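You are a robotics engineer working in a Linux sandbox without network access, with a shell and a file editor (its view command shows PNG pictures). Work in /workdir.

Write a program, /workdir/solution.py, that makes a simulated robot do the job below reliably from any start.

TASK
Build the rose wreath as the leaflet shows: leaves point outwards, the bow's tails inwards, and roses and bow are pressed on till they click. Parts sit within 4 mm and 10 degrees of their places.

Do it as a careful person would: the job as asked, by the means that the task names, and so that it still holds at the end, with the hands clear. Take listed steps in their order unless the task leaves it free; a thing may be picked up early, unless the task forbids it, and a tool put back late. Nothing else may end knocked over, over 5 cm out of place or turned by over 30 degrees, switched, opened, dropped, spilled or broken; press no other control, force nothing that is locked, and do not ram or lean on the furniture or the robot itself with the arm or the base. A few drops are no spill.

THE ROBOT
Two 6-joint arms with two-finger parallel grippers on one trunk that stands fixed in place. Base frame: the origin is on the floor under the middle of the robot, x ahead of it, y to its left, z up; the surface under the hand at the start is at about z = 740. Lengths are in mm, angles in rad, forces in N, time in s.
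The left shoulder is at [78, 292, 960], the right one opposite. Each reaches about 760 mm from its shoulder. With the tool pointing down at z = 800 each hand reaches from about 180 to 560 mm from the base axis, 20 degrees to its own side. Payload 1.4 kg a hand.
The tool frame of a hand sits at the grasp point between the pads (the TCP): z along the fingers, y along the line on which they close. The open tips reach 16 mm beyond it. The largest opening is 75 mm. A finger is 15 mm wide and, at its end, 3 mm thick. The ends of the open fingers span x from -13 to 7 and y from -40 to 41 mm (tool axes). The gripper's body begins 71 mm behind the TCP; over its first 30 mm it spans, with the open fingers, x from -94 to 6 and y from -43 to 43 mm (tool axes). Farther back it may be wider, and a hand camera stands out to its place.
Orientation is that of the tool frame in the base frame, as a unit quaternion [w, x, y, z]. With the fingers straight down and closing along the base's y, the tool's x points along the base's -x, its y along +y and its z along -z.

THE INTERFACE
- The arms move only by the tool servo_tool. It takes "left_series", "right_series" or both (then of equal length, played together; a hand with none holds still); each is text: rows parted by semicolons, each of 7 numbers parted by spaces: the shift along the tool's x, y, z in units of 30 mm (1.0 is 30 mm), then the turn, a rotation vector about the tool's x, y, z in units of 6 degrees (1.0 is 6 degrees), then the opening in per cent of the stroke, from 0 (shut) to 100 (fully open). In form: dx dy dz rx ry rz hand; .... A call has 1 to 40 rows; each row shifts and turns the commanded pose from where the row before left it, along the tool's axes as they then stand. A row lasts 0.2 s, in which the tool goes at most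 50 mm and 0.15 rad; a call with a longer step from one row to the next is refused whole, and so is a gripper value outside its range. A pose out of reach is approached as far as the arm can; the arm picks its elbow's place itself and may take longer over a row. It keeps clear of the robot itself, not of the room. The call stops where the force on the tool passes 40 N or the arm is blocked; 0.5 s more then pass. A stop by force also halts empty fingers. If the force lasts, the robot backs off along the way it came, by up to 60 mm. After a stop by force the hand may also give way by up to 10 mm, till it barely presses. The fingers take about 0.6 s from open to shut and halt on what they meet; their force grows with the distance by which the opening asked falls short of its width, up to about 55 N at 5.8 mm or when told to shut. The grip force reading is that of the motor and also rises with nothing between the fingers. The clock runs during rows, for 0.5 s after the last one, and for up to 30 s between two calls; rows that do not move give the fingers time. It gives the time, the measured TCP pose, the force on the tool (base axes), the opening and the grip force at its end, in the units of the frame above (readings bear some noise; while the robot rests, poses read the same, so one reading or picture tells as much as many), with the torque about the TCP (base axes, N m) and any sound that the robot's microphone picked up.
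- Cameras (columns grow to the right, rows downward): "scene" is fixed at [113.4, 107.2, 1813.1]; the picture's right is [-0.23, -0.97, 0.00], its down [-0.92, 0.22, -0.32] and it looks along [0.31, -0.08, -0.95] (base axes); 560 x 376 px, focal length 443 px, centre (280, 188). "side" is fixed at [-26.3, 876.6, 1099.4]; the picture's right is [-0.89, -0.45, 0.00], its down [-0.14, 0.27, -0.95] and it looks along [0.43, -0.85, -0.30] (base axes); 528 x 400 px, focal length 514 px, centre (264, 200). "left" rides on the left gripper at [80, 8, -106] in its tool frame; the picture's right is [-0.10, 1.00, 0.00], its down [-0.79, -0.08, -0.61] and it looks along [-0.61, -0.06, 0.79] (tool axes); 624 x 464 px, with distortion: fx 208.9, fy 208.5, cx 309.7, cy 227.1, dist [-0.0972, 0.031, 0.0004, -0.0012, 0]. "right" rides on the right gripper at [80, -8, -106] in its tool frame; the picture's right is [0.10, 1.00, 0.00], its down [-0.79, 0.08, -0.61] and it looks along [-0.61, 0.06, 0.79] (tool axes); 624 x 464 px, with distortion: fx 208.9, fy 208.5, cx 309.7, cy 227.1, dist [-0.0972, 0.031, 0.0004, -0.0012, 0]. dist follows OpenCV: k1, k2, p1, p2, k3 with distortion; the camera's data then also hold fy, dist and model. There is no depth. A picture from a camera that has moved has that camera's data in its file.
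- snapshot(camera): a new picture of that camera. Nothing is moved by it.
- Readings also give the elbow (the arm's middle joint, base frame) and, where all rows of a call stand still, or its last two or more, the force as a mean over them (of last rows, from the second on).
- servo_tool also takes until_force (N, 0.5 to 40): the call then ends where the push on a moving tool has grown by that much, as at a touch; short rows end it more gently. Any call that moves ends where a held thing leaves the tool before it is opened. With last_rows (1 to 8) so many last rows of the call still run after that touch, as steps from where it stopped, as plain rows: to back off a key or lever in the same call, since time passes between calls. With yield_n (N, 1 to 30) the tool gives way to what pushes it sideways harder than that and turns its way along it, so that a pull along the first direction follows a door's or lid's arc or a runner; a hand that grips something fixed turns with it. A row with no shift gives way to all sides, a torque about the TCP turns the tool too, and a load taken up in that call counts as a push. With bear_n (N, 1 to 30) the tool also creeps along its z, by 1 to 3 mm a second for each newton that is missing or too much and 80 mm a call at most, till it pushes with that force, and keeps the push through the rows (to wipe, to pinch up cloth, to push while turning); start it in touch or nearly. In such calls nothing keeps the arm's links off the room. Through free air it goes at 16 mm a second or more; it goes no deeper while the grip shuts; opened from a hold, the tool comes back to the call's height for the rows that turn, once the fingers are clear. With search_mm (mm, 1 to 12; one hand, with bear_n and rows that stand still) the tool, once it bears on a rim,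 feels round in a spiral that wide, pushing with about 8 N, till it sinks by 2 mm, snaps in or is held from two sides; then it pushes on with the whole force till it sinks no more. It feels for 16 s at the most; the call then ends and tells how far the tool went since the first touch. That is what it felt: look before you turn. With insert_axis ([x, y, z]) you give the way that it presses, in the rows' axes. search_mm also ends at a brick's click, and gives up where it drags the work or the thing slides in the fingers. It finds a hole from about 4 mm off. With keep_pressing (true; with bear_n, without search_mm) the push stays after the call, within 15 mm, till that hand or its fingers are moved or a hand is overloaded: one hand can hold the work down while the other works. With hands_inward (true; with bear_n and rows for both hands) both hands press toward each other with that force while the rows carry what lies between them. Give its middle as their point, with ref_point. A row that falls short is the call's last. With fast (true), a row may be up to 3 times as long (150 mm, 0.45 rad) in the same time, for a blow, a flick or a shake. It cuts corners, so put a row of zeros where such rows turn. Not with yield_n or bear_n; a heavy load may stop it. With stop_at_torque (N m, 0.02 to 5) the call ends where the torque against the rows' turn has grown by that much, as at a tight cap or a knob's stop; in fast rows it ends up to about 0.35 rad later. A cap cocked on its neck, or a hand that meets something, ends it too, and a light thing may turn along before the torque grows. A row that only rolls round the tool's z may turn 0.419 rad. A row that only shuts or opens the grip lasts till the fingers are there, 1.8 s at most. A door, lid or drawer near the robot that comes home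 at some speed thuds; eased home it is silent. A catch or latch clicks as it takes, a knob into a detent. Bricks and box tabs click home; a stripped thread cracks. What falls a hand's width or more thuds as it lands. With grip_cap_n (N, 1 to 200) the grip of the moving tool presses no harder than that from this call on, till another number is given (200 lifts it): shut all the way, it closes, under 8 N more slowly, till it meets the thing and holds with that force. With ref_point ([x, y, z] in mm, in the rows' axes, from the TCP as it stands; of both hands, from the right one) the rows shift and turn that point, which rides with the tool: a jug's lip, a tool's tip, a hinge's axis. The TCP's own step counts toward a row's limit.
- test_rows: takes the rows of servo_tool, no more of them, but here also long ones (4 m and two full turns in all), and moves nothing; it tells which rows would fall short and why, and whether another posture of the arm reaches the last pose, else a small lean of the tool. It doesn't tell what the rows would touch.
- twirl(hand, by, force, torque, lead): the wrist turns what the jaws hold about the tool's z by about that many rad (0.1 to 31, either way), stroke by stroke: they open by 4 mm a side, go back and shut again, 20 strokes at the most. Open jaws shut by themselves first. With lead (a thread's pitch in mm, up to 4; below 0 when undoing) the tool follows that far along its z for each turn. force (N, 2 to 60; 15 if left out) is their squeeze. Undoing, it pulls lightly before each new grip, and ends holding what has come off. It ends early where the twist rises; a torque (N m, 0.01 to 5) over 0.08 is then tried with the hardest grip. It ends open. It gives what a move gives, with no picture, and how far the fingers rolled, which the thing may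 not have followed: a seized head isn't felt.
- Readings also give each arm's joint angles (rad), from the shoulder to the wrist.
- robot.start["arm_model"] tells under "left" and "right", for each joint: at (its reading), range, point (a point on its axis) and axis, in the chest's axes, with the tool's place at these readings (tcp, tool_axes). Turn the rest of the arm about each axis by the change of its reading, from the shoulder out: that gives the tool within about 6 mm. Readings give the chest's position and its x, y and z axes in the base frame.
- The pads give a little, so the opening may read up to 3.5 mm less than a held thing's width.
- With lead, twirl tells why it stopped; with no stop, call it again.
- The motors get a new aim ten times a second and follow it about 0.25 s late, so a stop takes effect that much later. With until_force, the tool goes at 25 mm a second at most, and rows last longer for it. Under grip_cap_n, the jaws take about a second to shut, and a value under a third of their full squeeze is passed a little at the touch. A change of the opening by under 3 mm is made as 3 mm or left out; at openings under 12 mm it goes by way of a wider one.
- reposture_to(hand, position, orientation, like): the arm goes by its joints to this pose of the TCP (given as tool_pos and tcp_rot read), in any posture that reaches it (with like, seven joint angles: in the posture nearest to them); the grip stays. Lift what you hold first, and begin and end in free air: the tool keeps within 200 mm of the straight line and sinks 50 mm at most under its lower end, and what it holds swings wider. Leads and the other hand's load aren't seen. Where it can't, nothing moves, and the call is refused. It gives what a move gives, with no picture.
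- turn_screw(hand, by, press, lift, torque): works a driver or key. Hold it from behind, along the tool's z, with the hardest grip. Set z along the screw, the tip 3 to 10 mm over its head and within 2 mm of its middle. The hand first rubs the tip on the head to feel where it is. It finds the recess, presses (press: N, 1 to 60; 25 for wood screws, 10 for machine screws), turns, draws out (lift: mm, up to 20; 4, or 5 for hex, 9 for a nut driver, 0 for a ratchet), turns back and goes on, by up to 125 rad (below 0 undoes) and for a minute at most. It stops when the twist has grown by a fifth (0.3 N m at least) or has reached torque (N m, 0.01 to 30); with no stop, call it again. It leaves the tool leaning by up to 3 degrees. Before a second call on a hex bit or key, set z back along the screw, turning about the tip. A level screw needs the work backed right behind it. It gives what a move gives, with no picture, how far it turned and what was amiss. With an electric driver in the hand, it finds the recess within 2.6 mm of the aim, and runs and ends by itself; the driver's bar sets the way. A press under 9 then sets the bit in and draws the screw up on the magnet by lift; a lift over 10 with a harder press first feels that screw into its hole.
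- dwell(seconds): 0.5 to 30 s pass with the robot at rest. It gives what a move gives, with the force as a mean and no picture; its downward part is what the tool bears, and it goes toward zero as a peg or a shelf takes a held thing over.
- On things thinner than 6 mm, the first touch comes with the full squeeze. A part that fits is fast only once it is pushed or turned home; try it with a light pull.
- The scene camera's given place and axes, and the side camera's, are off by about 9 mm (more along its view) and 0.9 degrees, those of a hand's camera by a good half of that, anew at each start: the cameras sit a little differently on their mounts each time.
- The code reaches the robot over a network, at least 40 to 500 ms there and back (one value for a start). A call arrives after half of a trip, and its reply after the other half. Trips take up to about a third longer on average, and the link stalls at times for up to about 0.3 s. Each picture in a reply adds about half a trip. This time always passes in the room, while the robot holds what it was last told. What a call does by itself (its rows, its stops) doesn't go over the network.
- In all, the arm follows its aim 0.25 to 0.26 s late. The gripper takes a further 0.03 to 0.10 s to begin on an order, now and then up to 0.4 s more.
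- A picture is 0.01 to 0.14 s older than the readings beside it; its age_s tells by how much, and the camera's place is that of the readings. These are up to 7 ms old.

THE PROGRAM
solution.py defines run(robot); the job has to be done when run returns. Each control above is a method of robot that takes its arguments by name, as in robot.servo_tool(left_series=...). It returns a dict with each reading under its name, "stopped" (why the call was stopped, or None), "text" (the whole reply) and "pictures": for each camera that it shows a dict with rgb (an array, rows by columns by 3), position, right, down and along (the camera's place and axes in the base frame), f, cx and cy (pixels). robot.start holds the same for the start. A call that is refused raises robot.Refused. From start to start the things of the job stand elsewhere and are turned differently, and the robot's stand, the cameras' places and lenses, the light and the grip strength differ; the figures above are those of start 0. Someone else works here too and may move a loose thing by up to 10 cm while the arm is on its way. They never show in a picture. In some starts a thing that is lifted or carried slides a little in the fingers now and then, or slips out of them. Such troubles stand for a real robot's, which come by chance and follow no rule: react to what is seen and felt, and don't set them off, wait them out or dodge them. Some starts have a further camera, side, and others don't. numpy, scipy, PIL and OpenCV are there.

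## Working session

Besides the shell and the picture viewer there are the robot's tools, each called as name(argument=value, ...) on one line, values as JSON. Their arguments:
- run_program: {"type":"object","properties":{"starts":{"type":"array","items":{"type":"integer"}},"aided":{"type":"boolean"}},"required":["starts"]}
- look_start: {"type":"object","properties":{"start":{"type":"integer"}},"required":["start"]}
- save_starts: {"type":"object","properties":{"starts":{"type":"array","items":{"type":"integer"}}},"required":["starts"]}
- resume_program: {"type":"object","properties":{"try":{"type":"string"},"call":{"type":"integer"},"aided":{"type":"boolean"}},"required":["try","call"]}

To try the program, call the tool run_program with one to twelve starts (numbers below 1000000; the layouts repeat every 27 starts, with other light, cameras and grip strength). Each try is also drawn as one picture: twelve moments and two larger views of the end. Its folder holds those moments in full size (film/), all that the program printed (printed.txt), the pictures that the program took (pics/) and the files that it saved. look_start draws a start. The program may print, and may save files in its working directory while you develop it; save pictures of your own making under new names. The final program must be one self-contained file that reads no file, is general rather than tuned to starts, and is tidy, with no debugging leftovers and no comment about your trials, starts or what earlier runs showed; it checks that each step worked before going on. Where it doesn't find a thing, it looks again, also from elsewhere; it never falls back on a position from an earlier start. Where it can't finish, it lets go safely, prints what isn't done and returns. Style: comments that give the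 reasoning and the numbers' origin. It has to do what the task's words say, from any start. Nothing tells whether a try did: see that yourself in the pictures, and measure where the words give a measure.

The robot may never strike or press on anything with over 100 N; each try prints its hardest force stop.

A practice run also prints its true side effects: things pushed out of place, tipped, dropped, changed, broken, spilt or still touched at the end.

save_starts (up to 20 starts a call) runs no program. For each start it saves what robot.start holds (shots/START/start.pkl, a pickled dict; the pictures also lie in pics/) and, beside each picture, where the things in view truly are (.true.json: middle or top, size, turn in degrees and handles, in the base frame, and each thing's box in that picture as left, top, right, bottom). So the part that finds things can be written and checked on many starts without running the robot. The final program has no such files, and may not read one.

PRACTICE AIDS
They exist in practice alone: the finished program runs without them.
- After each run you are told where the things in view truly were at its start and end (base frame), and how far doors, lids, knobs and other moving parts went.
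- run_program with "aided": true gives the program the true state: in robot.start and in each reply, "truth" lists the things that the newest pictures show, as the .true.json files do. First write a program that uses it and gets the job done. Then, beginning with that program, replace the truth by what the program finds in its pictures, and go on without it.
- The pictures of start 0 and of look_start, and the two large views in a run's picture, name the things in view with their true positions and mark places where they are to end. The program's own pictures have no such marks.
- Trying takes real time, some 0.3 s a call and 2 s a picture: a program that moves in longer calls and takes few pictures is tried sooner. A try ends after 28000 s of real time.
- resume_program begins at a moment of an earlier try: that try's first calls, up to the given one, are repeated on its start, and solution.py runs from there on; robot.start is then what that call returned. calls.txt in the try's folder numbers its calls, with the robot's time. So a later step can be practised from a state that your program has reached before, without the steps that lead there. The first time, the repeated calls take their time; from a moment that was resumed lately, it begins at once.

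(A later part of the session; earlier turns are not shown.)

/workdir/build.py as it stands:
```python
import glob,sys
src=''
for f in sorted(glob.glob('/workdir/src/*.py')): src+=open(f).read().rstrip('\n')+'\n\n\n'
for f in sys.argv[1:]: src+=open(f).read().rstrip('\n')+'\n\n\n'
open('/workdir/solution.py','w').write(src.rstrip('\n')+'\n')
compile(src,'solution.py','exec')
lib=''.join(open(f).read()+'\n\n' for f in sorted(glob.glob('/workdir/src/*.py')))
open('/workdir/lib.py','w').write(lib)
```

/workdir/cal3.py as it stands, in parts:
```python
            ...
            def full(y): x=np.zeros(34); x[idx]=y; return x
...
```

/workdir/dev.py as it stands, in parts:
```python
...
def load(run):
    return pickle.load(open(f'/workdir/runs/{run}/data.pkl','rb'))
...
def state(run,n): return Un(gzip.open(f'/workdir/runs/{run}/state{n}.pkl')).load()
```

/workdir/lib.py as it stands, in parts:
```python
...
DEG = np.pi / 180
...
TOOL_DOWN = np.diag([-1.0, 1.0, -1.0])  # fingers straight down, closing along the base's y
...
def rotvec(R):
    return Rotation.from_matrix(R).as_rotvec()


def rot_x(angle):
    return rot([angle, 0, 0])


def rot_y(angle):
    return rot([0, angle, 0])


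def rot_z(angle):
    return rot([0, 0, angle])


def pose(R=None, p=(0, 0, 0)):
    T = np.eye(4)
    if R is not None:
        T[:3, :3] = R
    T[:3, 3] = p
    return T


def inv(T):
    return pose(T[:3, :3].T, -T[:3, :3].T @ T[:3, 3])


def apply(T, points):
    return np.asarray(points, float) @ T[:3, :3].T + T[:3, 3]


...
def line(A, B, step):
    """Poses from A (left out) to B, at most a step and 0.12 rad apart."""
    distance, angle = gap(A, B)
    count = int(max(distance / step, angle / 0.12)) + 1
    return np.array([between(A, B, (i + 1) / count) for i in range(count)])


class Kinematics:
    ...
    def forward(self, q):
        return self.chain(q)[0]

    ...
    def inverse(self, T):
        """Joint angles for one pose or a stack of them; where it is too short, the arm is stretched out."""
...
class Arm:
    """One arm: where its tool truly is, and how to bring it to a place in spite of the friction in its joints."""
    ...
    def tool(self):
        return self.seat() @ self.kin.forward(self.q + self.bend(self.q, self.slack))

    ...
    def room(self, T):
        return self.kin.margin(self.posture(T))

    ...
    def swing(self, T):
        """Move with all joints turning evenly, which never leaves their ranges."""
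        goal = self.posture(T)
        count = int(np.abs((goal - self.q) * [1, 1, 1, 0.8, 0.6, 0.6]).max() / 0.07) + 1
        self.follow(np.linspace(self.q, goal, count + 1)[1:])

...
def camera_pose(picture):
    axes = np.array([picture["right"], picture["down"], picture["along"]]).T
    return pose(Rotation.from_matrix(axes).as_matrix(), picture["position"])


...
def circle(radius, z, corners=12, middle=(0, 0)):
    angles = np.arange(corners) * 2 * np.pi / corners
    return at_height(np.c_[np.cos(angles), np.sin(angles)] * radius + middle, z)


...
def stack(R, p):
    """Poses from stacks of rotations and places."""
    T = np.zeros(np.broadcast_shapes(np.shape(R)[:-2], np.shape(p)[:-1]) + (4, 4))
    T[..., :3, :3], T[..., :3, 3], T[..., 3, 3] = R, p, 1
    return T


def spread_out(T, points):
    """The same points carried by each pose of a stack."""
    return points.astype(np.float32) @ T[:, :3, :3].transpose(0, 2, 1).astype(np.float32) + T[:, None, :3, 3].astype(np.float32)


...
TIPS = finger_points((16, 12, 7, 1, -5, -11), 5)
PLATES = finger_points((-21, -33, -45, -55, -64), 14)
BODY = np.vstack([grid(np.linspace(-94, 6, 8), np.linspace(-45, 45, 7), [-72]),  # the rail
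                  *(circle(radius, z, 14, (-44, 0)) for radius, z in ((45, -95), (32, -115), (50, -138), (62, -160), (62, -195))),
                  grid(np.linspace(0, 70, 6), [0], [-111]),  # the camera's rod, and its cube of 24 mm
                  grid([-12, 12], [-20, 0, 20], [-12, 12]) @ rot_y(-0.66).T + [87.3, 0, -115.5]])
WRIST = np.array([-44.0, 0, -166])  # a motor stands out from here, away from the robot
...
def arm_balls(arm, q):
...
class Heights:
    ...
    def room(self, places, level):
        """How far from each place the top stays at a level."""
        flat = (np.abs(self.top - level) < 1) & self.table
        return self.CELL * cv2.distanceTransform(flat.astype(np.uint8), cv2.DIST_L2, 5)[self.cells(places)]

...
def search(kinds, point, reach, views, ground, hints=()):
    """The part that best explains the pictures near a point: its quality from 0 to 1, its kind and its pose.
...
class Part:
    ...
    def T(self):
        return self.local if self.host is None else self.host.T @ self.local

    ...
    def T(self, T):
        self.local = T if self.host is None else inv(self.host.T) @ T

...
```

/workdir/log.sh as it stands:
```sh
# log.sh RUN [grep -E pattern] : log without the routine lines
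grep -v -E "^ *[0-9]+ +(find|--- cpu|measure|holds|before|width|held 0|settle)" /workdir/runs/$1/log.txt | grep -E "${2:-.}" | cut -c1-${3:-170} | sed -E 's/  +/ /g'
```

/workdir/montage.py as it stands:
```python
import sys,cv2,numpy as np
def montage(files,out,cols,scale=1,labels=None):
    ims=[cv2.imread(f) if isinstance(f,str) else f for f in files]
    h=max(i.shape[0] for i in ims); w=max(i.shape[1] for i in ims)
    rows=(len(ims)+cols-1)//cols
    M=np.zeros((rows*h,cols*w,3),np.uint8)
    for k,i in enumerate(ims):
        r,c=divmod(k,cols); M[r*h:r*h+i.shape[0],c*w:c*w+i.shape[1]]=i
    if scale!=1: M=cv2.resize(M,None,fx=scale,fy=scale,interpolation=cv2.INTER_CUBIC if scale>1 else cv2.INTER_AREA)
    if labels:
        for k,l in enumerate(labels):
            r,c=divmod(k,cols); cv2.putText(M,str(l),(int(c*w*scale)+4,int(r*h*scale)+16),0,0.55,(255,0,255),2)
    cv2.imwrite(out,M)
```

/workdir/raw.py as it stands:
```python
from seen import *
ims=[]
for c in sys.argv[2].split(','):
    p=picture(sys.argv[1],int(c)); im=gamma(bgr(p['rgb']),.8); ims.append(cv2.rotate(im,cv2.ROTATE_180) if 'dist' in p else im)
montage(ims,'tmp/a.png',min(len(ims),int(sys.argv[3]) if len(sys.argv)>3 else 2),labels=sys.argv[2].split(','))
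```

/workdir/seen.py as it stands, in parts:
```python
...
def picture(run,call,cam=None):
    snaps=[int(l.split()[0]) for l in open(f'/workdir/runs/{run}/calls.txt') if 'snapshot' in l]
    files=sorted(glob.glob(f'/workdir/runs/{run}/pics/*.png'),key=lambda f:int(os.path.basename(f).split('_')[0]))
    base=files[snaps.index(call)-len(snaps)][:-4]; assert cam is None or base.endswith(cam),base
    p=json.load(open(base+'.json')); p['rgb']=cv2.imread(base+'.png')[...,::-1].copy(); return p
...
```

View /workdir/tmp/seen.png

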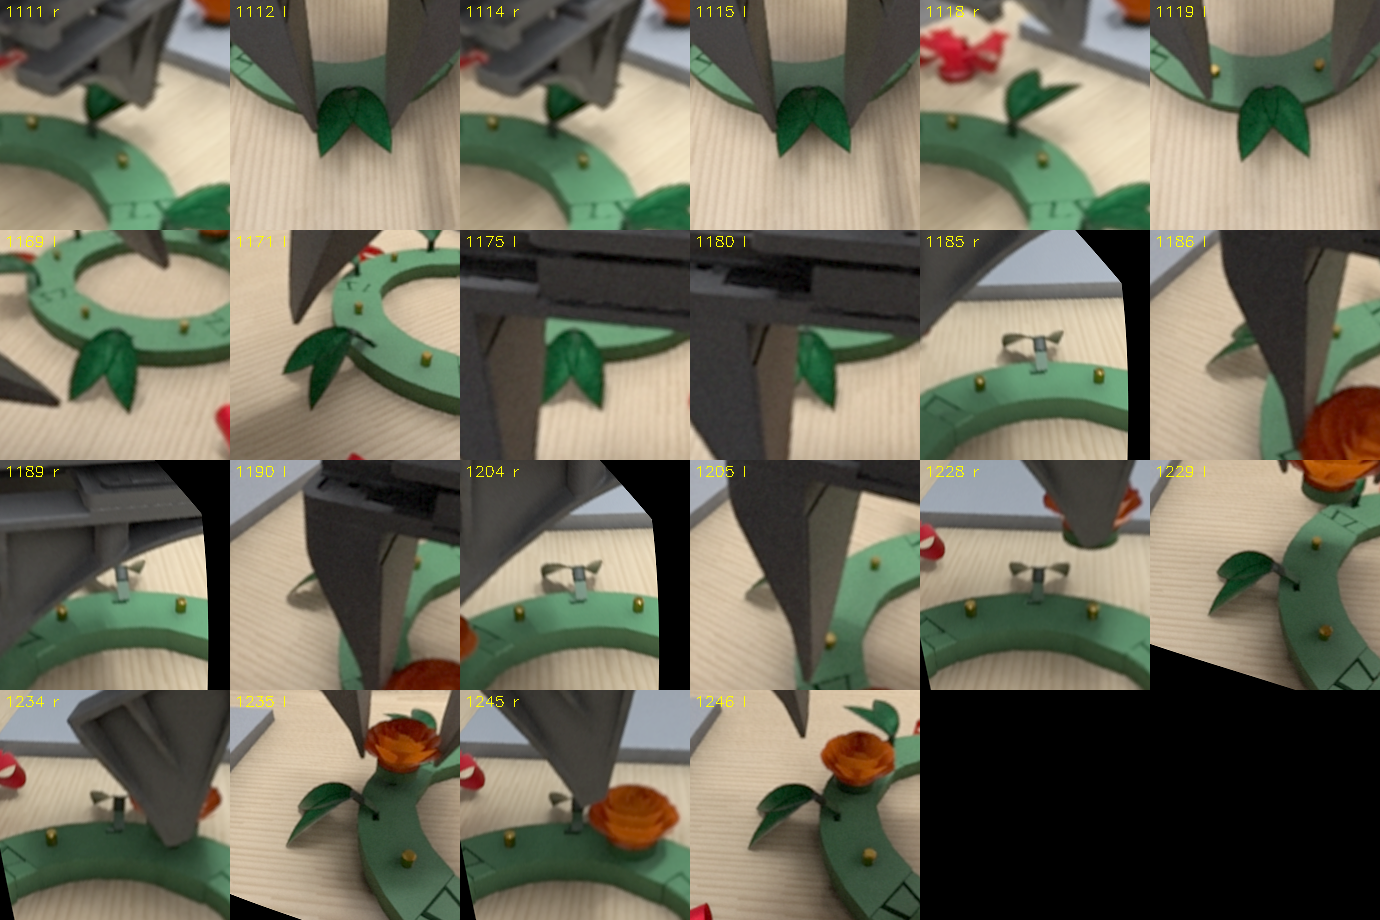

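```bash
cd /workdir && ls runs/044_start0/pics | head -8; ls runs/044_start0/pics | wc -l; ls runs/044_start0/film; sed -n 1112,1140p runs/044_start0/calls.txt | tr '\n' ';'; echo; sed -n 1112,1120p runs/043_start0/calls.txt | tr '\n' ';'; grep -A3 "^11[12]" runs/044_start0/log.txt | head -20
```

```text
1186_left.json
1186_left.png
1189_right.json
1189_right.png
1191_right.json
1191_right.png
1193_right.json
1193_right.png
96
00_978s.png
01_1030s.png
02_1143s.png
03_1203s.png
04_1334s.png
05_1405s.png
06_1561s.png
07_1645s.png
08_1824s.png
09_1921s.png
10_2130s.png
11_2224s.png
1112 1887.2 s snapshot;1113 1889.6 s servo_tool;1114 1889.7 s snapshot;1115 1889.9 s snapshot;1116 1892.8 s servo_tool;1117 1894.8 s servo_tool;1118 1894.9 s snapshot;1119 1895.1 s snapshot;1120 1900.6 s servo_tool;1121 1905.7 s servo_tool;1122 1905.8 s snapshot;1123 1909.2 s servo_tool;1124 1909.3 s snapshot;1125 1914.8 s servo_tool;1126 1914.9 s snapshot;1127 1916.6 s servo_tool;1128 1918.4 s servo_tool;1129 1919.9 s servo_tool;1130 1921.3 s servo_tool;1131 1923.1 s servo_tool;1132 1924.9 s servo_tool;1133 1925.0 s snapshot;1134 1927.1 s servo_tool;1135 1930.3 s servo_tool;1136 1937.9 s servo_tool;1137 1938.0 s snapshot;1138 1938.1 s snapshot;1139 1940.6 s servo_tool;1140 1942.1 s servo_tool;
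1112 1886.8 s snapshot;1113 1889.2 s servo_tool;1114 1889.3 s snapshot;1115 1889.5 s snapshot;1116 1892.4 s servo_tool;1117 1894.4 s servo_tool;1118 1894.5 s snapshot;1119 1894.7 s snapshot;1119 --- cpu 1 real 437 mem 103
1119 FETCH orange [ 353.9 -327.6  758.3] tilt 3
1124   plan 0.0 right grip 0 cost 0.0 lean 1 room 0.30 at [ 354.3 -329.1  755.8]
1126     before [1.  1.4 0. ] [142.] [163.]
1131     width 41.6 44 [0.2 0.8 0.7]
1133     held 0 [ 0.2  0.5 -0.2 -1.6  1.5 -0.1] [113.] [129.]
1133 --- cpu 4 real 451 mem 143
```

View /workdir/runs/044_start0/film/09_1921s.png

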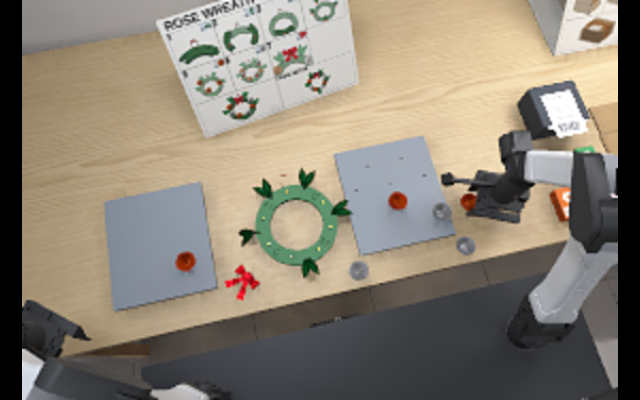

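```bash
cd /workdir && ls runs/043_start0/film; python3 - <<'E'
import cv2,glob,numpy as np
fs=[sorted(glob.glob('runs/043_start0/film/*'))[-1]]+sorted(glob.glob('runs/044_start0/film/*'))[-3:]
ims=[]
for f in fs:
    im=cv2.imread(f); h,w=im.shape[:2]
    ims.append(cv2.resize(im[int(h*.38):int(h*.75),int(w*.35):int(w*.62)],(350,320),interpolation=cv2.INTER_CUBIC))
cv2.imwrite('tmp/a.png',np.hstack(ims)); print(fs)
E
```

```text
00_978s.png
01_1030s.png
02_1085s.png
03_1203s.png
04_1267s.png
05_1334s.png
06_1405s.png
07_1480s.png
08_1561s.png
09_1732s.png
10_1824s.png
11_1895s.png
['runs/043_start0/film/11_1895s.png', 'runs/044_start0/film/09_1921s.png', 'runs/044_start0/film/10_2130s.png', 'runs/044_start0/film/11_2224s.png']
```

View /workdir/tmp/a.png

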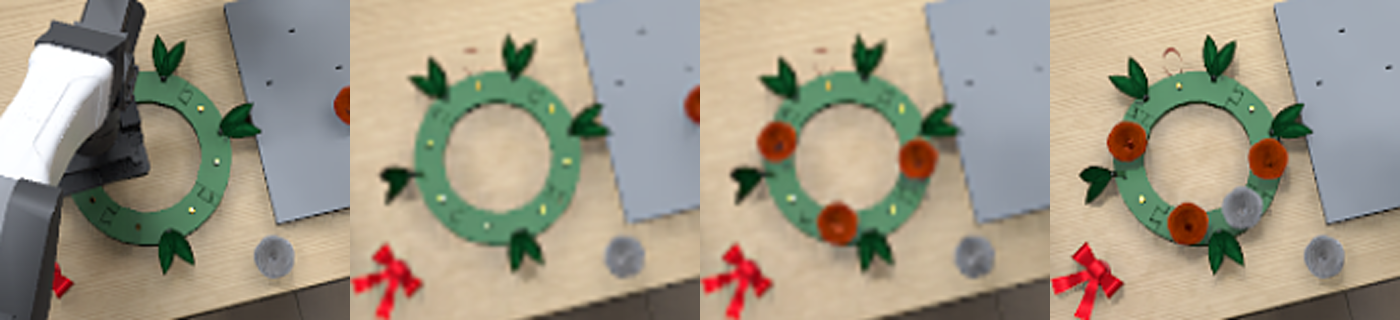

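```bash
cd /workdir && ls runs/044_start0/state*; cat > exps/x.py <<'E'
RESUME=('044_start0',1304)
E
python3 build.py exps/dev.py exps/x.py
```

```text
runs/044_start0/state1119.pkl
runs/044_start0/state1133.pkl
runs/044_start0/state1166.pkl
runs/044_start0/state1180.pkl
runs/044_start0/state1205.pkl
runs/044_start0/state1224.pkl
runs/044_start0/state1246.pkl
runs/044_start0/state1260.pkl
runs/044_start0/state1285.pkl
runs/044_start0/state1304.pkl
```

resume_program(try="044_start0", call=1304, aided=true)

```text
start 0: the program ran to its end; ended at 3135 s after 547 calls; force stops 0; side effects: none; picture: runs/045_start0/film.png
truly, at the start (base frame, mm): looped wreath arc middle [584.0, 93.0, 751.0], turned -84.0 degrees; plain wreath arc middle [593.0, 306.0, 757.0], turned -77.0 degrees; plain wreath arc middle [460.0, 399.0, 765.0], turned -90.0 degrees; plain wreath arc middle [370.0, 463.0, 765.0], turned -108.0 degrees; leaf sprig middle [457.0, 239.0, 742.0], turned 67.0 degrees; leaf sprig middle [477.0, -160.0, 759.0], turned 0.0 degrees; leaf sprig middle [280.0, -104.0, 749.0], turned 7.0 degrees; leaf sprig middle [616.0, -58.0, 742.0], turned 74.0 degrees; leaf sprig middle [603.0, -300.0, 742.0], turned -58.0 degrees; wreath rose middle [343.0, 71.0, 756.0], turned -41.0 degrees; wreath rose middle [365.0, -329.0, 756.0], turned 51.0 degrees; wreath rose middle [402.0, -160.0, 770.0], turned -90.0 degrees; wreath rose middle [354.0, -253.0, 770.0], turned -13.0 degrees; wreath rose middle [266.0, -32.0, 756.0], turned 49.0 degrees; wreath rose middle [267.0, -286.0, 756.0], turned 55.0 degrees; satin bow middle [298.0, 231.0, 754.0], turned -148.0 degrees
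truly, at the end (base frame, mm): looped wreath arc middle [492.0, 85.0, 751.0], turned -87.0 degrees; plain wreath arc middle [336.0, 78.0, 751.0], turned 93.0 degrees; plain wreath arc middle [407.0, 12.0, 751.0], turned -177.0 degrees; plain wreath arc middle [404.0, 151.0, 751.0], turned 4.0 degrees; leaf sprig middle [411.0, -28.0, 759.0], turned -87.0 degrees; leaf sprig middle [504.0, 36.0, 759.0], turned -25.0 degrees; leaf sprig middle [499.0, 138.0, 759.0], turned 31.0 degrees; leaf sprig middle [405.0, 338.0, 756.0], turned 91.0 degrees; leaf sprig middle [297.0, 75.0, 759.0], turned -177.0 degrees; wreath rose middle [330.0, 108.0, 770.0], turned 112.0 degrees; wreath rose middle [378.0, 6.0, 770.0], turned 100.0 degrees; wreath rose middle [433.0, 157.0, 770.0], turned -13.0 degrees; wreath rose middle [440.0, 9.0, 770.0], turned 85.0 degrees; wreath rose middle [371.0, 153.0, 770.0], turned -29.0 degrees; wreath rose middle [333.0, 46.0, 770.0], turned 110.0 degrees; satin bow middle [467.0, 85.0, 769.0], turned -87.0 degrees
Setback: the white rose was not gripped well
In doubt: the leaf on quarter 1.
Not done: the five leaves.
```

```bash
cd /workdir && ./log.sh 045_start0 "." 150 | grep -v press | head -70; grep holds runs/045_start0/log.txt
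```

```text
1304 BRING 0.2 seat (3, 0) [431.4 11.4 779.4] lean 6 room 0.18
1307 witness 1.8 0.0 320.0 [-0.1 0.9 0.5] own [-0.5 -0.1 0.8]
1326 peg over [-0. 0. 9.4]
1327 peg down [-0.4 -0.7 1.9] [-3.2 -2.9 4.2]
1330 !! ['heard: snap']
1335 FETCH white [255.3 -30.8 755.2] tilt 4
1340 plan 0.0 left grip 0 cost 0.0 lean 3 room 0.46 at [256.1 -30. 755.1]
1369 SETBACK the white rose was not gripped well
1369 FETCH white [260. -36.6 755.8] tilt 3
1374 plan 0.3 right grip 0 cost 0.0 lean 21 room 0.67 at [255.1 -29.5 757. ]
1386 held 10 [ 0. 0.1 -0.1 1.2 1.1 -0. ] [105.] [174.]
1386 BRING 0.2 seat (1, 0) [358.6 156.6 778.9] lean 21 room 0.19
1389 witness 1.4 0.0 320.0 [-0.4 0.7 0.5] own [-0.3 -0.6 0.7]
1409 peg over [-0.2 0.2 9.6]
1410 peg down [ 0.2 -0.6 6. ] [1. 2.4 5. ]
1428 peg over [ 0.1 -1. 6.5]
1429 peg down [ 0.7 -2. 2.6] [-0. 1.2 2.9]
1432 !! ['heard: snap']
1437 FETCH bow [287.9 232.1 753.4] tilt 0
1442 plan 1.7 left grip 1 cost 0.6 lean 23 room 0.45 at [288.6 233.5 754.2]
1451 BRING 0.9 seat (0, 0) [469.9 88.9 783.1] lean 22 room 0.52
1454 witness 1.7 0.0 320.0 [ 0.1 -0.9 0.5] own [-0.7 0. 0.7]
1463 peg over [-0.4 0.3 10.2]
1464 peg down [-0.4 0.1 1.9] [ 0.2 -0.2 2.5]
1467 !! ['heard: snap']
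1489 FETCH leaf [391.7 192.5 759.4] tilt 2
1493 plan 11.7 left grip 0 cost 0.1 lean 19 room 0.74 at [393.7 194.2 749.3]
1504 BRING 7.0 seat None [398.8 352.2 773. ] lean 7 room 0.42
1511 FETCH leaf [400.2 342.3 757.6] tilt 34
1515 plan 11.6 left grip 0 cost 0.1 lean 3 room 0.45 at [399.5 341.2 756.4]
1523 BRING 6.2 seat None [398.7 353. 773.4] lean 6 room 0.41
1530 FETCH leaf [400. 342.1 757.6] tilt 34
1534 plan 11.6 left grip 0 cost 0.1 lean 3 room 0.71 at [399.3 340.9 755.7]
1544 BRING 6.2 seat None [398.7 353. 773.6] lean 5 room 0.71
1551 FETCH leaf [400.2 342.6 756.6] tilt 34
1555 plan 11.6 left grip 0 cost 0.1 lean 3 room 0.44 at [399.4 342.5 755.5]
1565 BRING 7.0 seat None [398.8 353.8 773.1] lean 7 room 0.43
1573 FETCH leaf [400.2 342.5 757.3] tilt 34
1577 plan 11.6 left grip 0 cost 0.1 lean 3 room 0.71 at [400. 340.7 756. ]
1584 BRING 6.2 seat None [399.1 353.6 774.6] lean 4 room 0.69
1592 FETCH leaf [398.9 342.6 756.7] tilt 34
1596 plan 11.6 left grip 0 cost 0.1 lean 3 room 0.44 at [397.9 342.7 755.5]
1605 BRING 7.0 seat None [398.7 352.9 773.2] lean 7 room 0.42
1613 FETCH leaf [399.6 342.5 757.3] tilt 34
1617 plan 11.6 left grip 0 cost 0.1 lean 3 room 0.69 at [398.6 341.9 756.3]
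1625 BRING 7.0 seat None [399.2 351.8 772.4] lean 4 room 0.68
1632 FETCH leaf [399.8 341.6 756. ] tilt 34
1637 plan 11.6 left grip 0 cost 0.1 lean 3 room 0.71 at [399.7 341.3 755.7]
1646 BRING 6.2 seat None [399. 353.6 773.3] lean 4 room 0.70
1653 FETCH leaf [397.5 341.8 755.9] tilt 34
1658 plan 11.6 left grip 0 cost 0.1 lean 3 room 0.45 at [397.3 341.4 755.5]
1671 BRING 7.0 seat None [398.4 352.9 771.3] lean 7 room 0.40
1678 FETCH leaf [399.6 342.7 757.3] tilt 34
1682 plan 11.6 left grip 0 cost 0.1 lean 4 room 0.72 at [398.9 341.6 756.4]
1690 BRING 7.0 seat None [398.9 351.3 772.6] lean 3 room 0.72
1697 FETCH leaf [400.9 342.4 757. ] tilt 34
1701 plan 11.8 left grip 0 cost 0.2 lean 3 room 0.70 at [400.4 342.8 754.7]
1710 BRING 6.2 seat None [398.4 353.1 774.9] lean 5 room 0.71
1717 FETCH leaf [399.3 343.1 755.6] tilt 34
1721 plan 11.5 left grip 0 cost 0.1 lean 4 room 0.51 at [399.1 342.5 755.6]
1730 BRING 6.9 seat None [398.4 352.2 771.7] lean 2 room 0.50
1737 FETCH leaf [400.1 342.1 757.2] tilt 34
1741 plan 11.5 left grip 0 cost 0.1 lean 3 room 0.50 at [399.9 341.7 756.4]
1751 BRING 6.9 seat None [398.2 351.5 771.2] lean 1 room 0.46
1758 FETCH leaf [398.4 343.1 757.4] tilt 34
1762 plan 11.5 left grip 0 cost 0.1 lean 4 room 0.50 at [398.2 341.6 756.4]
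1776 BRING 6.9 seat None [398.2 352.1 771.5] lean 0 room 0.46
1783 FETCH leaf [399. 342.2 757.5] tilt 34
1787 plan 11.5 left grip 0 cost 0.1 lean 4 room 0.51 at [398.9 341.4 756.4]
1797 BRING 6.9 seat None [398.2 352.7 771.4] lean 2 room 0.47
1335     holds white 3 [ 0.4 -0.7  0.6] [ -0.2  -4.2 165. ]
1437     holds white 1 [-0.2  0.7  1.1] [   2.5   -2.2 -150.4]
1472     holds bow 0 [-0.3  0.5  0.3] [-0.3 -0.3  0.5]
1477     holds leaf 0 [0.8 0.2 0.3] [-0.2  2.5  0. ]
1477     holds leaf 0 [ 0.4 -0.   0.7] [ 0.   3.8 -0. ]
1477     holds bow 0 [-0.1  0.1  0.6] [ 0.4 -0.3  0.4]
1481     holds plain 1 [-0.3  0.2 -0.2] [0.1 0.6 0.9]
1481     holds orange 1 [0.1 0.6 0.9] [-1.3 -0.6 15.4]
1481     holds white 1 [0.3 0.2 0.9] [  -1.9   -1.1 -151. ]
1485     holds plain 3 [-0.2 -0.1  0.3] [0.5 0.5 0.8]
1485     holds leaf 3 [ 0.5 -0.1  0.7] [0.8 3.1 0.2]
1485     holds orange 3 [ 0.4 -0.7  0.2] [  0.7   1.  135.6]
1485     holds white 3 [-0.  -0.4  0.6] [  0.3  -5.1 164.7]
1489     holds plain 2 [-0.   0.1 -0.1] [ 0.3  0.4 -0.8]
1489     holds leaf 2 [ 0.6 -0.8  0.7] [-0.8  3.1 -0.8]
1489     holds orange 2 [ 0.3 -0.7 -0.1] [ -0.3  -1.9 -60.6]
1489     holds white 2 [ 0.5 -0.2  0.5] [ 1.3  1.3 15.5]
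1493     holds leaf 1 [ 1.7 -3.  -8. ] [ 1.7 48.7 -0.1]
```

View /workdir/runs/045_start0/film.png

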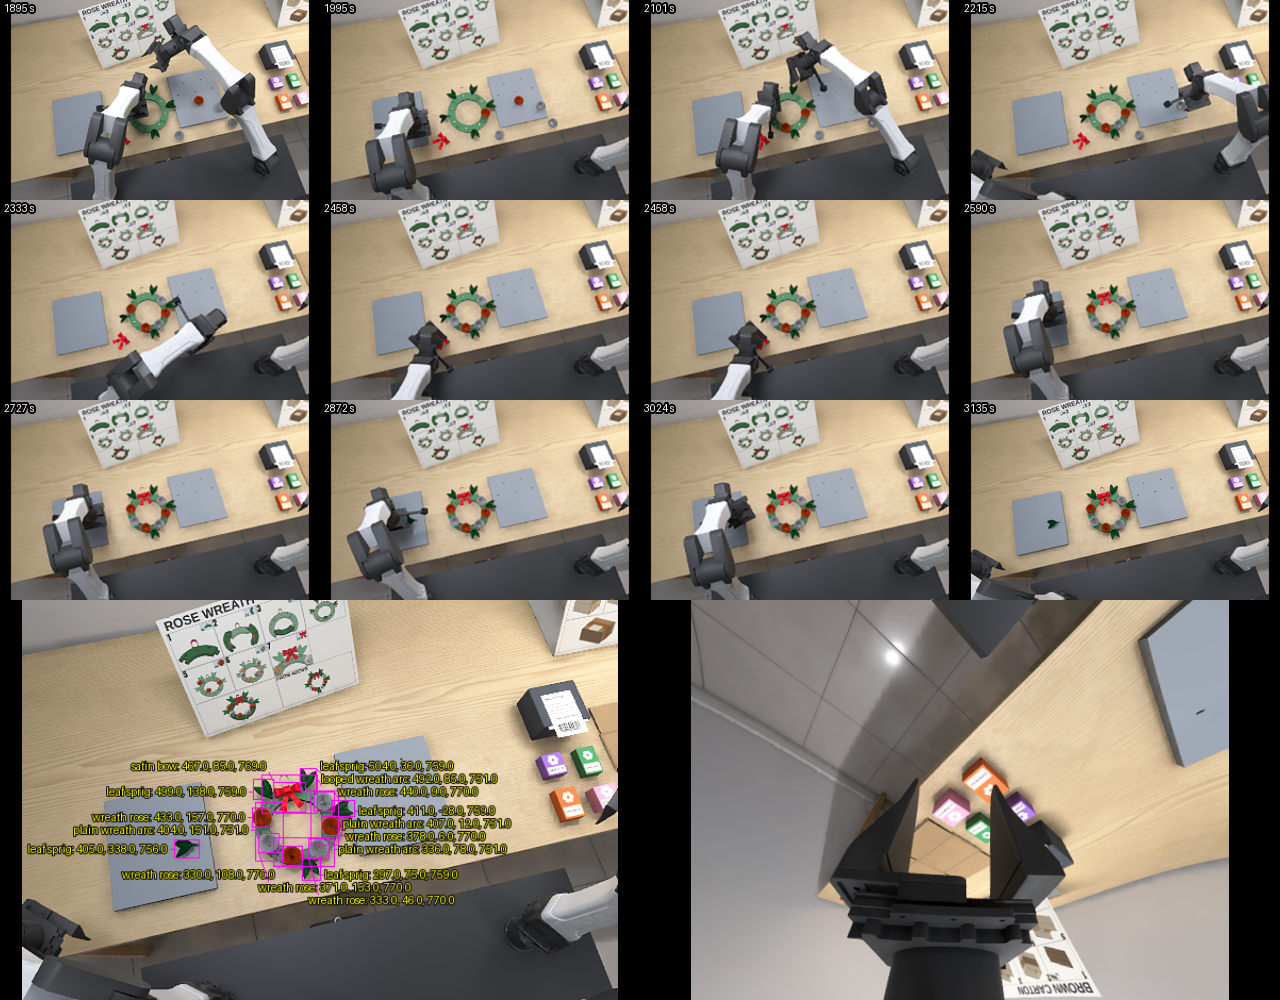

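```bash
cd /workdir && awk '$1>=1340 && $1<=1430' runs/045_start0/log.txt | cut -c1-170 | sed -E 's/  +/ /g' | grep -v "cpu"
```

```text
1340 plan 0.0 left grip 0 cost 0.0 lean 3 room 0.46 at [256.1 -30. 755.1]
1344 before [ 1.5 -0.5 0.5] [130.] [152.]
1351 settle [ -2. 73. 29. -90. 1. -6.] [ -5. 112. 53. -109. -7. -6.] [-1. 0.4 1.9]
1352 settle [ -2. 73. 29. -90. 1. -6.] [ -5. 112. 53. -109. -7. -6.] [-0.8 0.3 1.8]
1353 settle [ -2. 73. 28. -89. 1. -6.] [ -5. 112. 52. -108. -7. -5.] [-0.7 0.1 1.6]
1354 settle [ -2. 72. 29. -89. 1. -6.] [ -5. 111. 53. -108. -7. -5.] [-0.6 0.4 1.3]
1362 settle [ -2. 117. 40. -125. -1. 2.] [ -15. 156. 64. -144. 7. -4.] [-1.6 1.5 1.7]
1363 settle [ -2. 117. 40. -124. -1. 2.] [ -14. 156. 64. -144. 7. -4.] [-1.6 1.6 1.4]
1364 settle [ -1. 117. 40. -124. -1. 2.] [ -14. 156. 63. -143. 7. -3.] [-1.2 1.4 1.5]
1365 settle [ -1. 117. 39. -124. -1. 2.] [ -14. 156. 63. -143. 7. -3.] [-1.2 1.4 1.5]
1367 width 0.0 44 [ 0.8 4.7 -50.5]
1369 SETBACK the white rose was not gripped well
1369 FETCH white [260. -36.6 755.8] tilt 3
1374 plan 0.3 right grip 0 cost 0.0 lean 21 room 0.67 at [255.1 -29.5 757. ]
1377 before [ 1.6 -0.1 -1.2] [121.] [203.]
1384 width 41.6 44 [0. 0.5 0.9]
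1386 held 10 [ 0. 0.1 -0.1 1.2 1.1 -0. ] [105.] [174.]
1386 BRING 0.2 seat (1, 0) [358.6 156.6 778.9] lean 21 room 0.19
1389 witness 1.4 0.0 320.0 [-0.4 0.7 0.5] own [-0.3 -0.6 0.7]
1391 measure [ 0.3 0.5 -0.6 0.6 -0. -0.1] [ 27. 103.] [ 53. 121.] ring 0.85 [ 1.2 -2.5 -0.9] [ 1.3 -2.2 -1.2] [ 1.1 -1.9 -0.7] [ 1.2 -1.6 -0.8]
1398 settle [-0. -2. 16. -8. -2. -1.] [ 5. -30. -5. 10. -9. 3.] [-0.6 -1.7 -2.3]
1401 measure [-0.1 -0.1 0. 0.1 -0.1 -0. ] [22. 56.] [ 46. 107.] ring 0.81 [1.2 0.7 1.6] [1.3 1.1 1.4] [0.6 0.8 1.4] [0.8 1.2 1.3]
1407 settle [-0. -1. 8. -8. 0. 3.] [ 3. -18. 0. -9. 3. 5.] [-1.5 -3. -0.7]
1408 settle [-0. -1. 2. 2. 0. 2.] [ 4. -19. 5. -4. 3. 4.] [ 2.5 3.4 -0.5]
1409 peg over [-0.2 0.2 9.6]
1410 peg down [ 0.2 -0.6 6. ] [1. 2.4 5. ]
1418 measure [-0. -0.1 0.1 0.2 -0.1 0. ] [19. 57.] [ 44. 105.] ring 0.84 [-0.8 -0. -0.5] [-0.8 -0.1 -0.5] [-0.6 -0.1 -0.4] [-0.8 -0.1 -0.4]
1424 settle [ 1. -10. 13. -11. -0. 2.] [ 5. 17. -3. 3. -1. 2.] [-5.5 -9.4 0.5]
1425 settle [ 0. -11. 14. -10. -2. 2.] [ 5. -21. 18. -13. -4. 2.] [ 3.2 4.8 -0.4]
1426 settle [ 1. -11. 6. -3. -1. 2.] [ 6. -33. 23. -15. -1. 3.] [ 5.1 7.7 -0.8]
1427 settle [ 1. -2. -14. 12. -1. 1.] [ 6. -32. 9. -3. -2. 2.] [ 5.2 8. -1.4]
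1428 peg over [ 0.1 -1. 6.5]
1429 peg down [ 0.7 -2. 2.6] [-0. 1.2 2.9]
1430 press 8 [2.4 3.8 8.8] [ 3. 3. 4. -6. -0. -0.] None
```

```bash
cd /workdir && export OMP_NUM_THREADS=1 && python3 - <<'E'
from seen import *
b=state('045_start0',1369)
a=b.bench.arms[0]
print(a.tool.round(2),a.q,arm_balls(a,a.q)[0].round())
p=picture('045_start0',1344); T=camera_pose(p)@inv(a.mount); print(T.round(2), a.kin.inverse(T))
print(b.bench.arms[1].tool[:3,3])
E
python3 raw.py 045_start0 1344 1
```

```text
[[  0.94   0.34   0.07 254.51]
 [  0.35  -0.94  -0.06 -44.41]
 [  0.05   0.08  -1.   914.38]
 [  0.     0.     0.     1.  ]] [ 1.18  0.4   1.58  1.02  1.58 -1.62] [[ 255.  -59.  923.]
 [ 229.  -62.  964.]
 [ 209.  -63. 1006.]
 [ 204.  -53. 1086.]
 [ 282.  -33. 1033.]
 [ 330.  -15. 1038.]
 [  68.  282.  960.]
 [  77.  258. 1021.]
 [  87.  234. 1081.]
 [  97.  210. 1142.]
 [ 106.  186. 1203.]
 [ 108.  182. 1228.]
 [ 127.  136. 1219.]
 [ 146.   90. 1210.]
 [ 164.   44. 1202.]
 [ 183.   -2. 1193.]
 [ 202.  -48. 1185.]
 [ 200.  -44. 1160.]
 [ 228. -113. 1095.]]
[[  0.94   0.35   0.03 253.47]
 [  0.35  -0.93  -0.05 -47.5 ]
 [  0.01   0.06  -1.   825.98]
 [  0.     0.     0.     1.  ]] [ 1.18  0.55  1.76  0.78  1.58 -1.6 ]
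[ 197.84 -519.    923.6 ]
```

View /workdir/runs/045_start0/film/04_2333s.png

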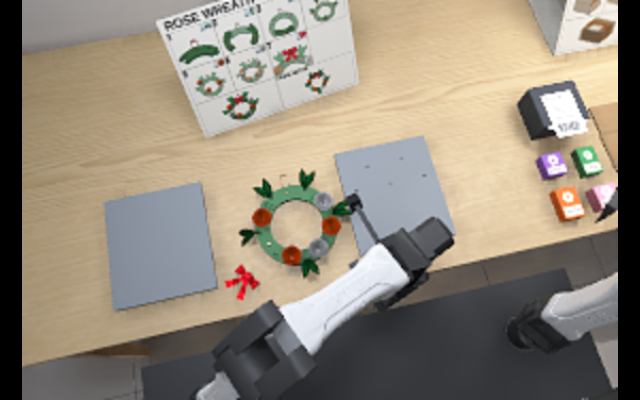

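```bash
cd /workdir && cat > exps/t.py <<'E'
def run(robot):
    import pickle
    arm=Arm(robot,'left')
    def test(Ts):
        cur=arm.read; rows=[]
        for T in Ts:
            s=inv(cur)@T; cur=T
            rows.append(' '.join('%.4f'%x for x in [*s[:3,3]/30,*rotvec(s[:3,:3])/(6*DEG),100]))
        return robot.test_rows(left_series='; '.join(rows))
    R=Rotation.from_matrix([[.94,.35,.03],[.35,-.93,-.05],[.01,.06,-1]]).as_matrix()
    r=test([pose(R,[255,-45,z]) for z in (950,900,860,840,820,800,780,765)])
    print(r['text']); print([k for k in r])
E
python3 build.py exps/t.py
```

```text
(no output)
```

run_program(starts=[0], aided=true)

```text
start 0: the program ran to its end; ended at 0 s after 1 calls; force stops 0; side effects: none; picture: runs/046_start0/film.png
truly, at the start (base frame, mm): looped wreath arc middle [584.0, 93.0, 751.0], turned -84.0 degrees; plain wreath arc middle [593.0, 306.0, 757.0], turned -77.0 degrees; plain wreath arc middle [460.0, 399.0, 765.0], turned -90.0 degrees; plain wreath arc middle [370.0, 463.0, 765.0], turned -108.0 degrees; leaf sprig middle [457.0, 239.0, 742.0], turned 67.0 degrees; leaf sprig middle [477.0, -160.0, 759.0], turned 0.0 degrees; leaf sprig middle [280.0, -104.0, 749.0], turned 7.0 degrees; leaf sprig middle [616.0, -58.0, 742.0], turned 74.0 degrees; leaf sprig middle [603.0, -300.0, 742.0], turned -58.0 degrees; wreath rose middle [343.0, 71.0, 756.0], turned -41.0 degrees; wreath rose middle [365.0, -329.0, 756.0], turned 51.0 degrees; wreath rose middle [402.0, -160.0, 770.0], turned -90.0 degrees; wreath rose middle [354.0, -253.0, 770.0], turned -13.0 degrees; wreath rose middle [266.0, -32.0, 756.0], turned 49.0 degrees; wreath rose middle [267.0, -286.0, 756.0], turned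 55.0 degrees; satin bow middle [298.0, 231.0, 754.0], turned -148.0 degrees
truly, at the end (base frame, mm): looped wreath arc middle [584.0, 93.0, 751.0], turned -84.0 degrees; plain wreath arc middle [593.0, 306.0, 757.0], turned -77.0 degrees; plain wreath arc middle [460.0, 399.0, 765.0], turned -90.0 degrees; plain wreath arc middle [370.0, 463.0, 765.0], turned -108.0 degrees; leaf sprig middle [457.0, 239.0, 742.0], turned 67.0 degrees; leaf sprig middle [477.0, -160.0, 759.0], turned 0.0 degrees; leaf sprig middle [280.0, -104.0, 749.0], turned 7.0 degrees; leaf sprig middle [616.0, -58.0, 742.0], turned 74.0 degrees; leaf sprig middle [603.0, -300.0, 742.0], turned -58.0 degrees; wreath rose middle [343.0, 71.0, 756.0], turned -41.0 degrees; wreath rose middle [365.0, -329.0, 756.0], turned 51.0 degrees; wreath rose middle [402.0, -160.0, 770.0], turned -90.0 degrees; wreath rose middle [354.0, -253.0, 770.0], turned -13.0 degrees; wreath rose middle [266.0, -32.0, 756.0], turned 49.0 degrees; wreath rose middle [267.0, -286.0, 756.0], turned 55.0 degrees; satin bow middle [298.0, 231.0, 754.0], turned -148.0 degrees
left hand would fall short: row 6, 7, 8 (row 6: the arm would meet the robot's body; short by 16.0 mm and 0.0 rad; no clear posture reaches the last pose from here; it does with the tool turned by [-0.175, 0.489, -0.035] rad about the base axes)
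['stopped', 'text', 'left hand would fall short', 'truth', 'pictures']
```

```bash
cd /workdir && cat > exps/t.py <<'E'
def run(robot):
    import pickle
    rng=np.random.default_rng(0); out=[]
    arms=[Arm(robot,'left'),Arm(robot,'right')]
    for a in arms: a.swing(a.parking)
    def test(arm,Ts):
        cur=arm.command; rows=[]
        for T in Ts:
            s=inv(cur)@T; cur=T
            rows.append(' '.join('%.4f'%x for x in [*s[:3,3]/30,*rotvec(s[:3,:3])/(6*DEG),100]))
        return robot.test_rows(**{arm.side+'_series':'; '.join(rows)})
    while len(out)<420:
        arm=arms[len(out)%2]
        end=np.array([rng.uniform(100,200),rng.uniform(-250,250),rng.uniform(750,1000) if rng.random()<.5 else rng.uniform(750,800)])
        az=np.arctan2(*(end[:2]+[120,0]-arm.kin.foot)[::-1])
        R=rot_z(az)@rot_y(-rng.uniform(-.5,.9))@rot_x(rng.uniform(-.6,.6))@rot_z(rng.uniform(-1.9,1.9))@TOOL_DOWN
        Ts=np.array([pose(R,end+[8*k,0,0]) for k in range(30,-1,-1)])
        ok=arm.room(Ts)>0.02
        if not ok[:15].all(): continue
        Ts=Ts[:np.argmin(np.r_[ok,False])]
        q=arm.kin.inverse(Ts[0]); pre=[arm.kin.forward(x) for x in np.linspace(arm.q,q,7)[1:-1]]
        try: r=test(arm,pre+list(Ts))
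        except robot.Refused as e: continue
        out.append((arm.side,Ts,r['text']))
    pickle.dump(out,open('body.pkl','wb')); print(len(out))
E
python3 build.py exps/t.py
```

```text
(no output)
```

run_program(starts=[0], aided=true)

```text
start 0: the program ran to its end; ended at 56 s after 422 calls; force stops 0; side effects: none; picture: runs/047_start0/film.png
truly, at the start (base frame, mm): looped wreath arc middle [584.0, 93.0, 751.0], turned -84.0 degrees; plain wreath arc middle [593.0, 306.0, 757.0], turned -77.0 degrees; plain wreath arc middle [460.0, 399.0, 765.0], turned -90.0 degrees; plain wreath arc middle [370.0, 463.0, 765.0], turned -108.0 degrees; leaf sprig middle [457.0, 239.0, 742.0], turned 67.0 degrees; leaf sprig middle [477.0, -160.0, 759.0], turned 0.0 degrees; leaf sprig middle [280.0, -104.0, 749.0], turned 7.0 degrees; leaf sprig middle [616.0, -58.0, 742.0], turned 74.0 degrees; leaf sprig middle [603.0, -300.0, 742.0], turned -58.0 degrees; wreath rose middle [343.0, 71.0, 756.0], turned -41.0 degrees; wreath rose middle [365.0, -329.0, 756.0], turned 51.0 degrees; wreath rose middle [402.0, -160.0, 770.0], turned -90.0 degrees; wreath rose middle [354.0, -253.0, 770.0], turned -13.0 degrees; wreath rose middle [266.0, -32.0, 756.0], turned 49.0 degrees; wreath rose middle [267.0, -286.0, 756.0], turned 55.0 degrees; satin bow middle [298.0, 231.0, 754.0], turned -148.0 degrees
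truly, at the end (base frame, mm): looped wreath arc middle [584.0, 93.0, 751.0], turned -84.0 degrees; plain wreath arc middle [593.0, 306.0, 757.0], turned -77.0 degrees; plain wreath arc middle [460.0, 399.0, 765.0], turned -90.0 degrees; plain wreath arc middle [370.0, 463.0, 765.0], turned -108.0 degrees; leaf sprig middle [457.0, 239.0, 742.0], turned 67.0 degrees; leaf sprig middle [477.0, -160.0, 759.0], turned 0.0 degrees; leaf sprig middle [280.0, -104.0, 749.0], turned 7.0 degrees; leaf sprig middle [616.0, -58.0, 742.0], turned 74.0 degrees; leaf sprig middle [603.0, -300.0, 742.0], turned -58.0 degrees; wreath rose middle [343.0, 71.0, 756.0], turned -41.0 degrees; wreath rose middle [365.0, -329.0, 756.0], turned 51.0 degrees; wreath rose middle [402.0, -160.0, 770.0], turned -90.0 degrees; wreath rose middle [354.0, -253.0, 770.0], turned -13.0 degrees; wreath rose middle [266.0, -32.0, 756.0], turned 49.0 degrees; wreath rose middle [267.0, -286.0, 756.0], turned 55.0 degrees; satin bow middle [298.0, 231.0, 754.0], turned -148.0 degrees
420
```

```bash
cd /workdir && export OMP_NUM_THREADS=1 && cat > tmp/body.py <<'E'
from seen import *
import re,collections
out=pickle.load(open('runs/047_start0/body.pkl','rb'))
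print(collections.Counter(re.sub(r'[-\d.]+,?','',t)[:110].replace('  ','') for _,_,t in out).most_common(8))
b=state('045_start0',1369); arms={a.side:a for a in b.bench.arms}
B=[];F=[]
for side,Ts,t in out:
    m=re.search(r"row (\d+): the arm would meet the robot's body; short by ([\d.]+)",t)
    if m:
        i=int(m[1])-6
        if i>=1: B.append((side,Ts[i],Ts[i-1],float(m[2])))
    elif 'short' not in t: F.append((side,Ts[-1]))
print(len(B),len(F))
pickle.dump((B,F),open('tmp/bf.pkl','wb'))
for side,T,T0,s in B[:0]: print(side,T[:3,3],s)
import plot
P=np.array([T[:3,3] for _,T,_,_ in B]); W=np.array([apply(T,WRIST) for _,T,_,_ in B])
im=np.full((500,1400,3),255,np.uint8)
for k,X in enumerate((P,W)):
  for x in X:
    c=tuple(int(v) for v in cv2.applyColorMap(np.uint8([[np.clip((x[2]-750)/450,0,1)*255]]),cv2.COLORMAP_JET)[0,0])
    cv2.circle(im,(int(350+700*k-x[1]),int(450-x[0])),3,c,-1)
  for g in range(0,400,100): cv2.line(im,(700*k,450-g),(700*k+690,450-g),(200,200,200),1)
  for g in range(-300,400,100): cv2.line(im,(700*k+350+g,0),(700*k+350+g,500),(200,200,200),1)
cv2.imwrite('tmp/a.png',im)
E
python3 tmp/body.py
```

```text
[('every row is in reach', 85), ("right hand would fall short: row (row : the arm would meet the robot's body; short bymm andrad; ", 13), ("right hand would fall short: row(row : the arm would meet the robot's body; short bymm and", 13), ("left hand would fall short: row(row : the arm would meet the robot's body; short bymm andr", 13), ("right hand would fall short: row(row : the arm would meet the robot's body; short bymm andra", 12), ("right hand would fall short: row(row : the arm would meet the robot's body; short bymm andrad; no clea", 12), ("left hand would fall short: row(row : the arm would meet the robot's body; short bymm andrad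; no", 12), ("left hand would fall short: row (row : the arm would meet the robot's body; short bymm and", 12)]
335 85
```

View /workdir/tmp/a.png

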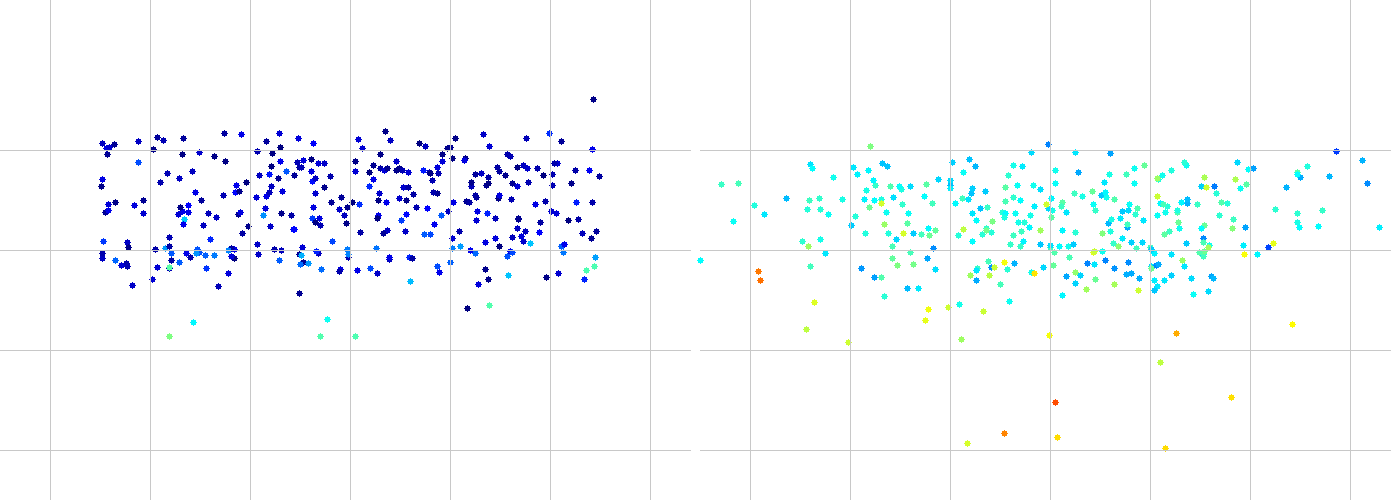

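```bash
cd /workdir && export OMP_NUM_THREADS=1 && cat > tmp/body2.py <<'E'
from seen import *
from scipy.optimize import least_squares
B,F=pickle.load(open('tmp/bf.pkl','rb'))
T=np.array([(a+b)/2 for _,a,b,_ in B]); TF=np.array([a for _,a in F])
T=T[T[:,0,3]<340]
def dist(T,C,r,X,Z):
    w=spread_out(T,C).astype(float); d=np.stack([w[...,0]-X,w[...,2]-Z],-1)
    return (np.linalg.norm(np.maximum(d,0),axis=-1)+np.minimum(d.max(-1),0)-r).min(1)
for name,C in (('body',np.vstack([BODY,PLATES+np.sign(PLATES[:,1:2])*[0,37,0],TIPS+np.sign(TIPS[:,1:2])*[0,37,0]])),('nocam',np.vstack([BODY[BODY[:,0]<20],PLATES+np.sign(PLATES[:,1:2])*[0,37,0],TIPS+np.sign(TIPS[:,1:2])*[0,37,0]]))):
    s=least_squares(lambda p:dist(T,C,p[2],p[0],p[1]),[150,870,20],loss='soft_l1',diff_step=1e-3); print(name,s.x,s.fun.std(),np.percentile(s.fun,[1,10,50,90,99]))
best=None; rng=np.random.default_rng(0)
for n in (1,2,3,4):
  best=None
  for k in range(12):
    p0=np.r_[150,870,np.c_[rng.uniform(-90,20,n),rng.uniform(0,60,n),rng.uniform(-160,0,n),np.full(n,40)].ravel()]
    def f(p,T=T):
        c=p[2:].reshape(-1,4); c=np.vstack([c,c*[1,-1,1,1]]); return dist(T,c[:,:3],c[:,3],p[0],p[1])
    s=least_squares(f,p0,loss='soft_l1',f_scale=3,diff_step=1e-3,max_nfev=60)
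    if best is None or s.cost<best.cost: best=s
  print(n,best.x.round(),best.fun.std().round(1),np.percentile(best.fun,[0,1,10,50,90,99,100]).round(),f(best.x,TF).min())
E
python3 tmp/body2.py
```

```text
body [183.71 882.38 -23.12] 12.21161653374344 [-23.05 -13.65   0.11   4.95  55.89]
nocam [221.06 923.89 -57.95] 23.25428425327257 [-28.09 -10.75  -0.04  47.87  70.98]
1 [166. 884. -23.   0. -91.  73.] 24.1 [-55. -45. -23.   0.  40.  67.  85.] -35.560249788575476
2 [ 112.  844.  103.   -4. -128.   47.  -43.    1.  -54.  122.] 11.0 [-43. -25. -10.  -0.  10.  39.  71.] -32.39083087020579
3 [ 110.  847.  106.   -6. -131.   45.  -14.   33.  -36.   83.  -80.   45.  -67.   71.] 10.1 [-24. -17.  -7.  -0.  11.  49.  64.] -17.22437466546568
4 [ 125.  854.   -6.   29.    2.   53.   -2.   55.  -62.   47.  -82.   46.  -68.   55.   99.   -3. -129.   37.] 9.3 [-33. -16.  -6.  -0.   6.  47.  59.] -24.715611882314676
```

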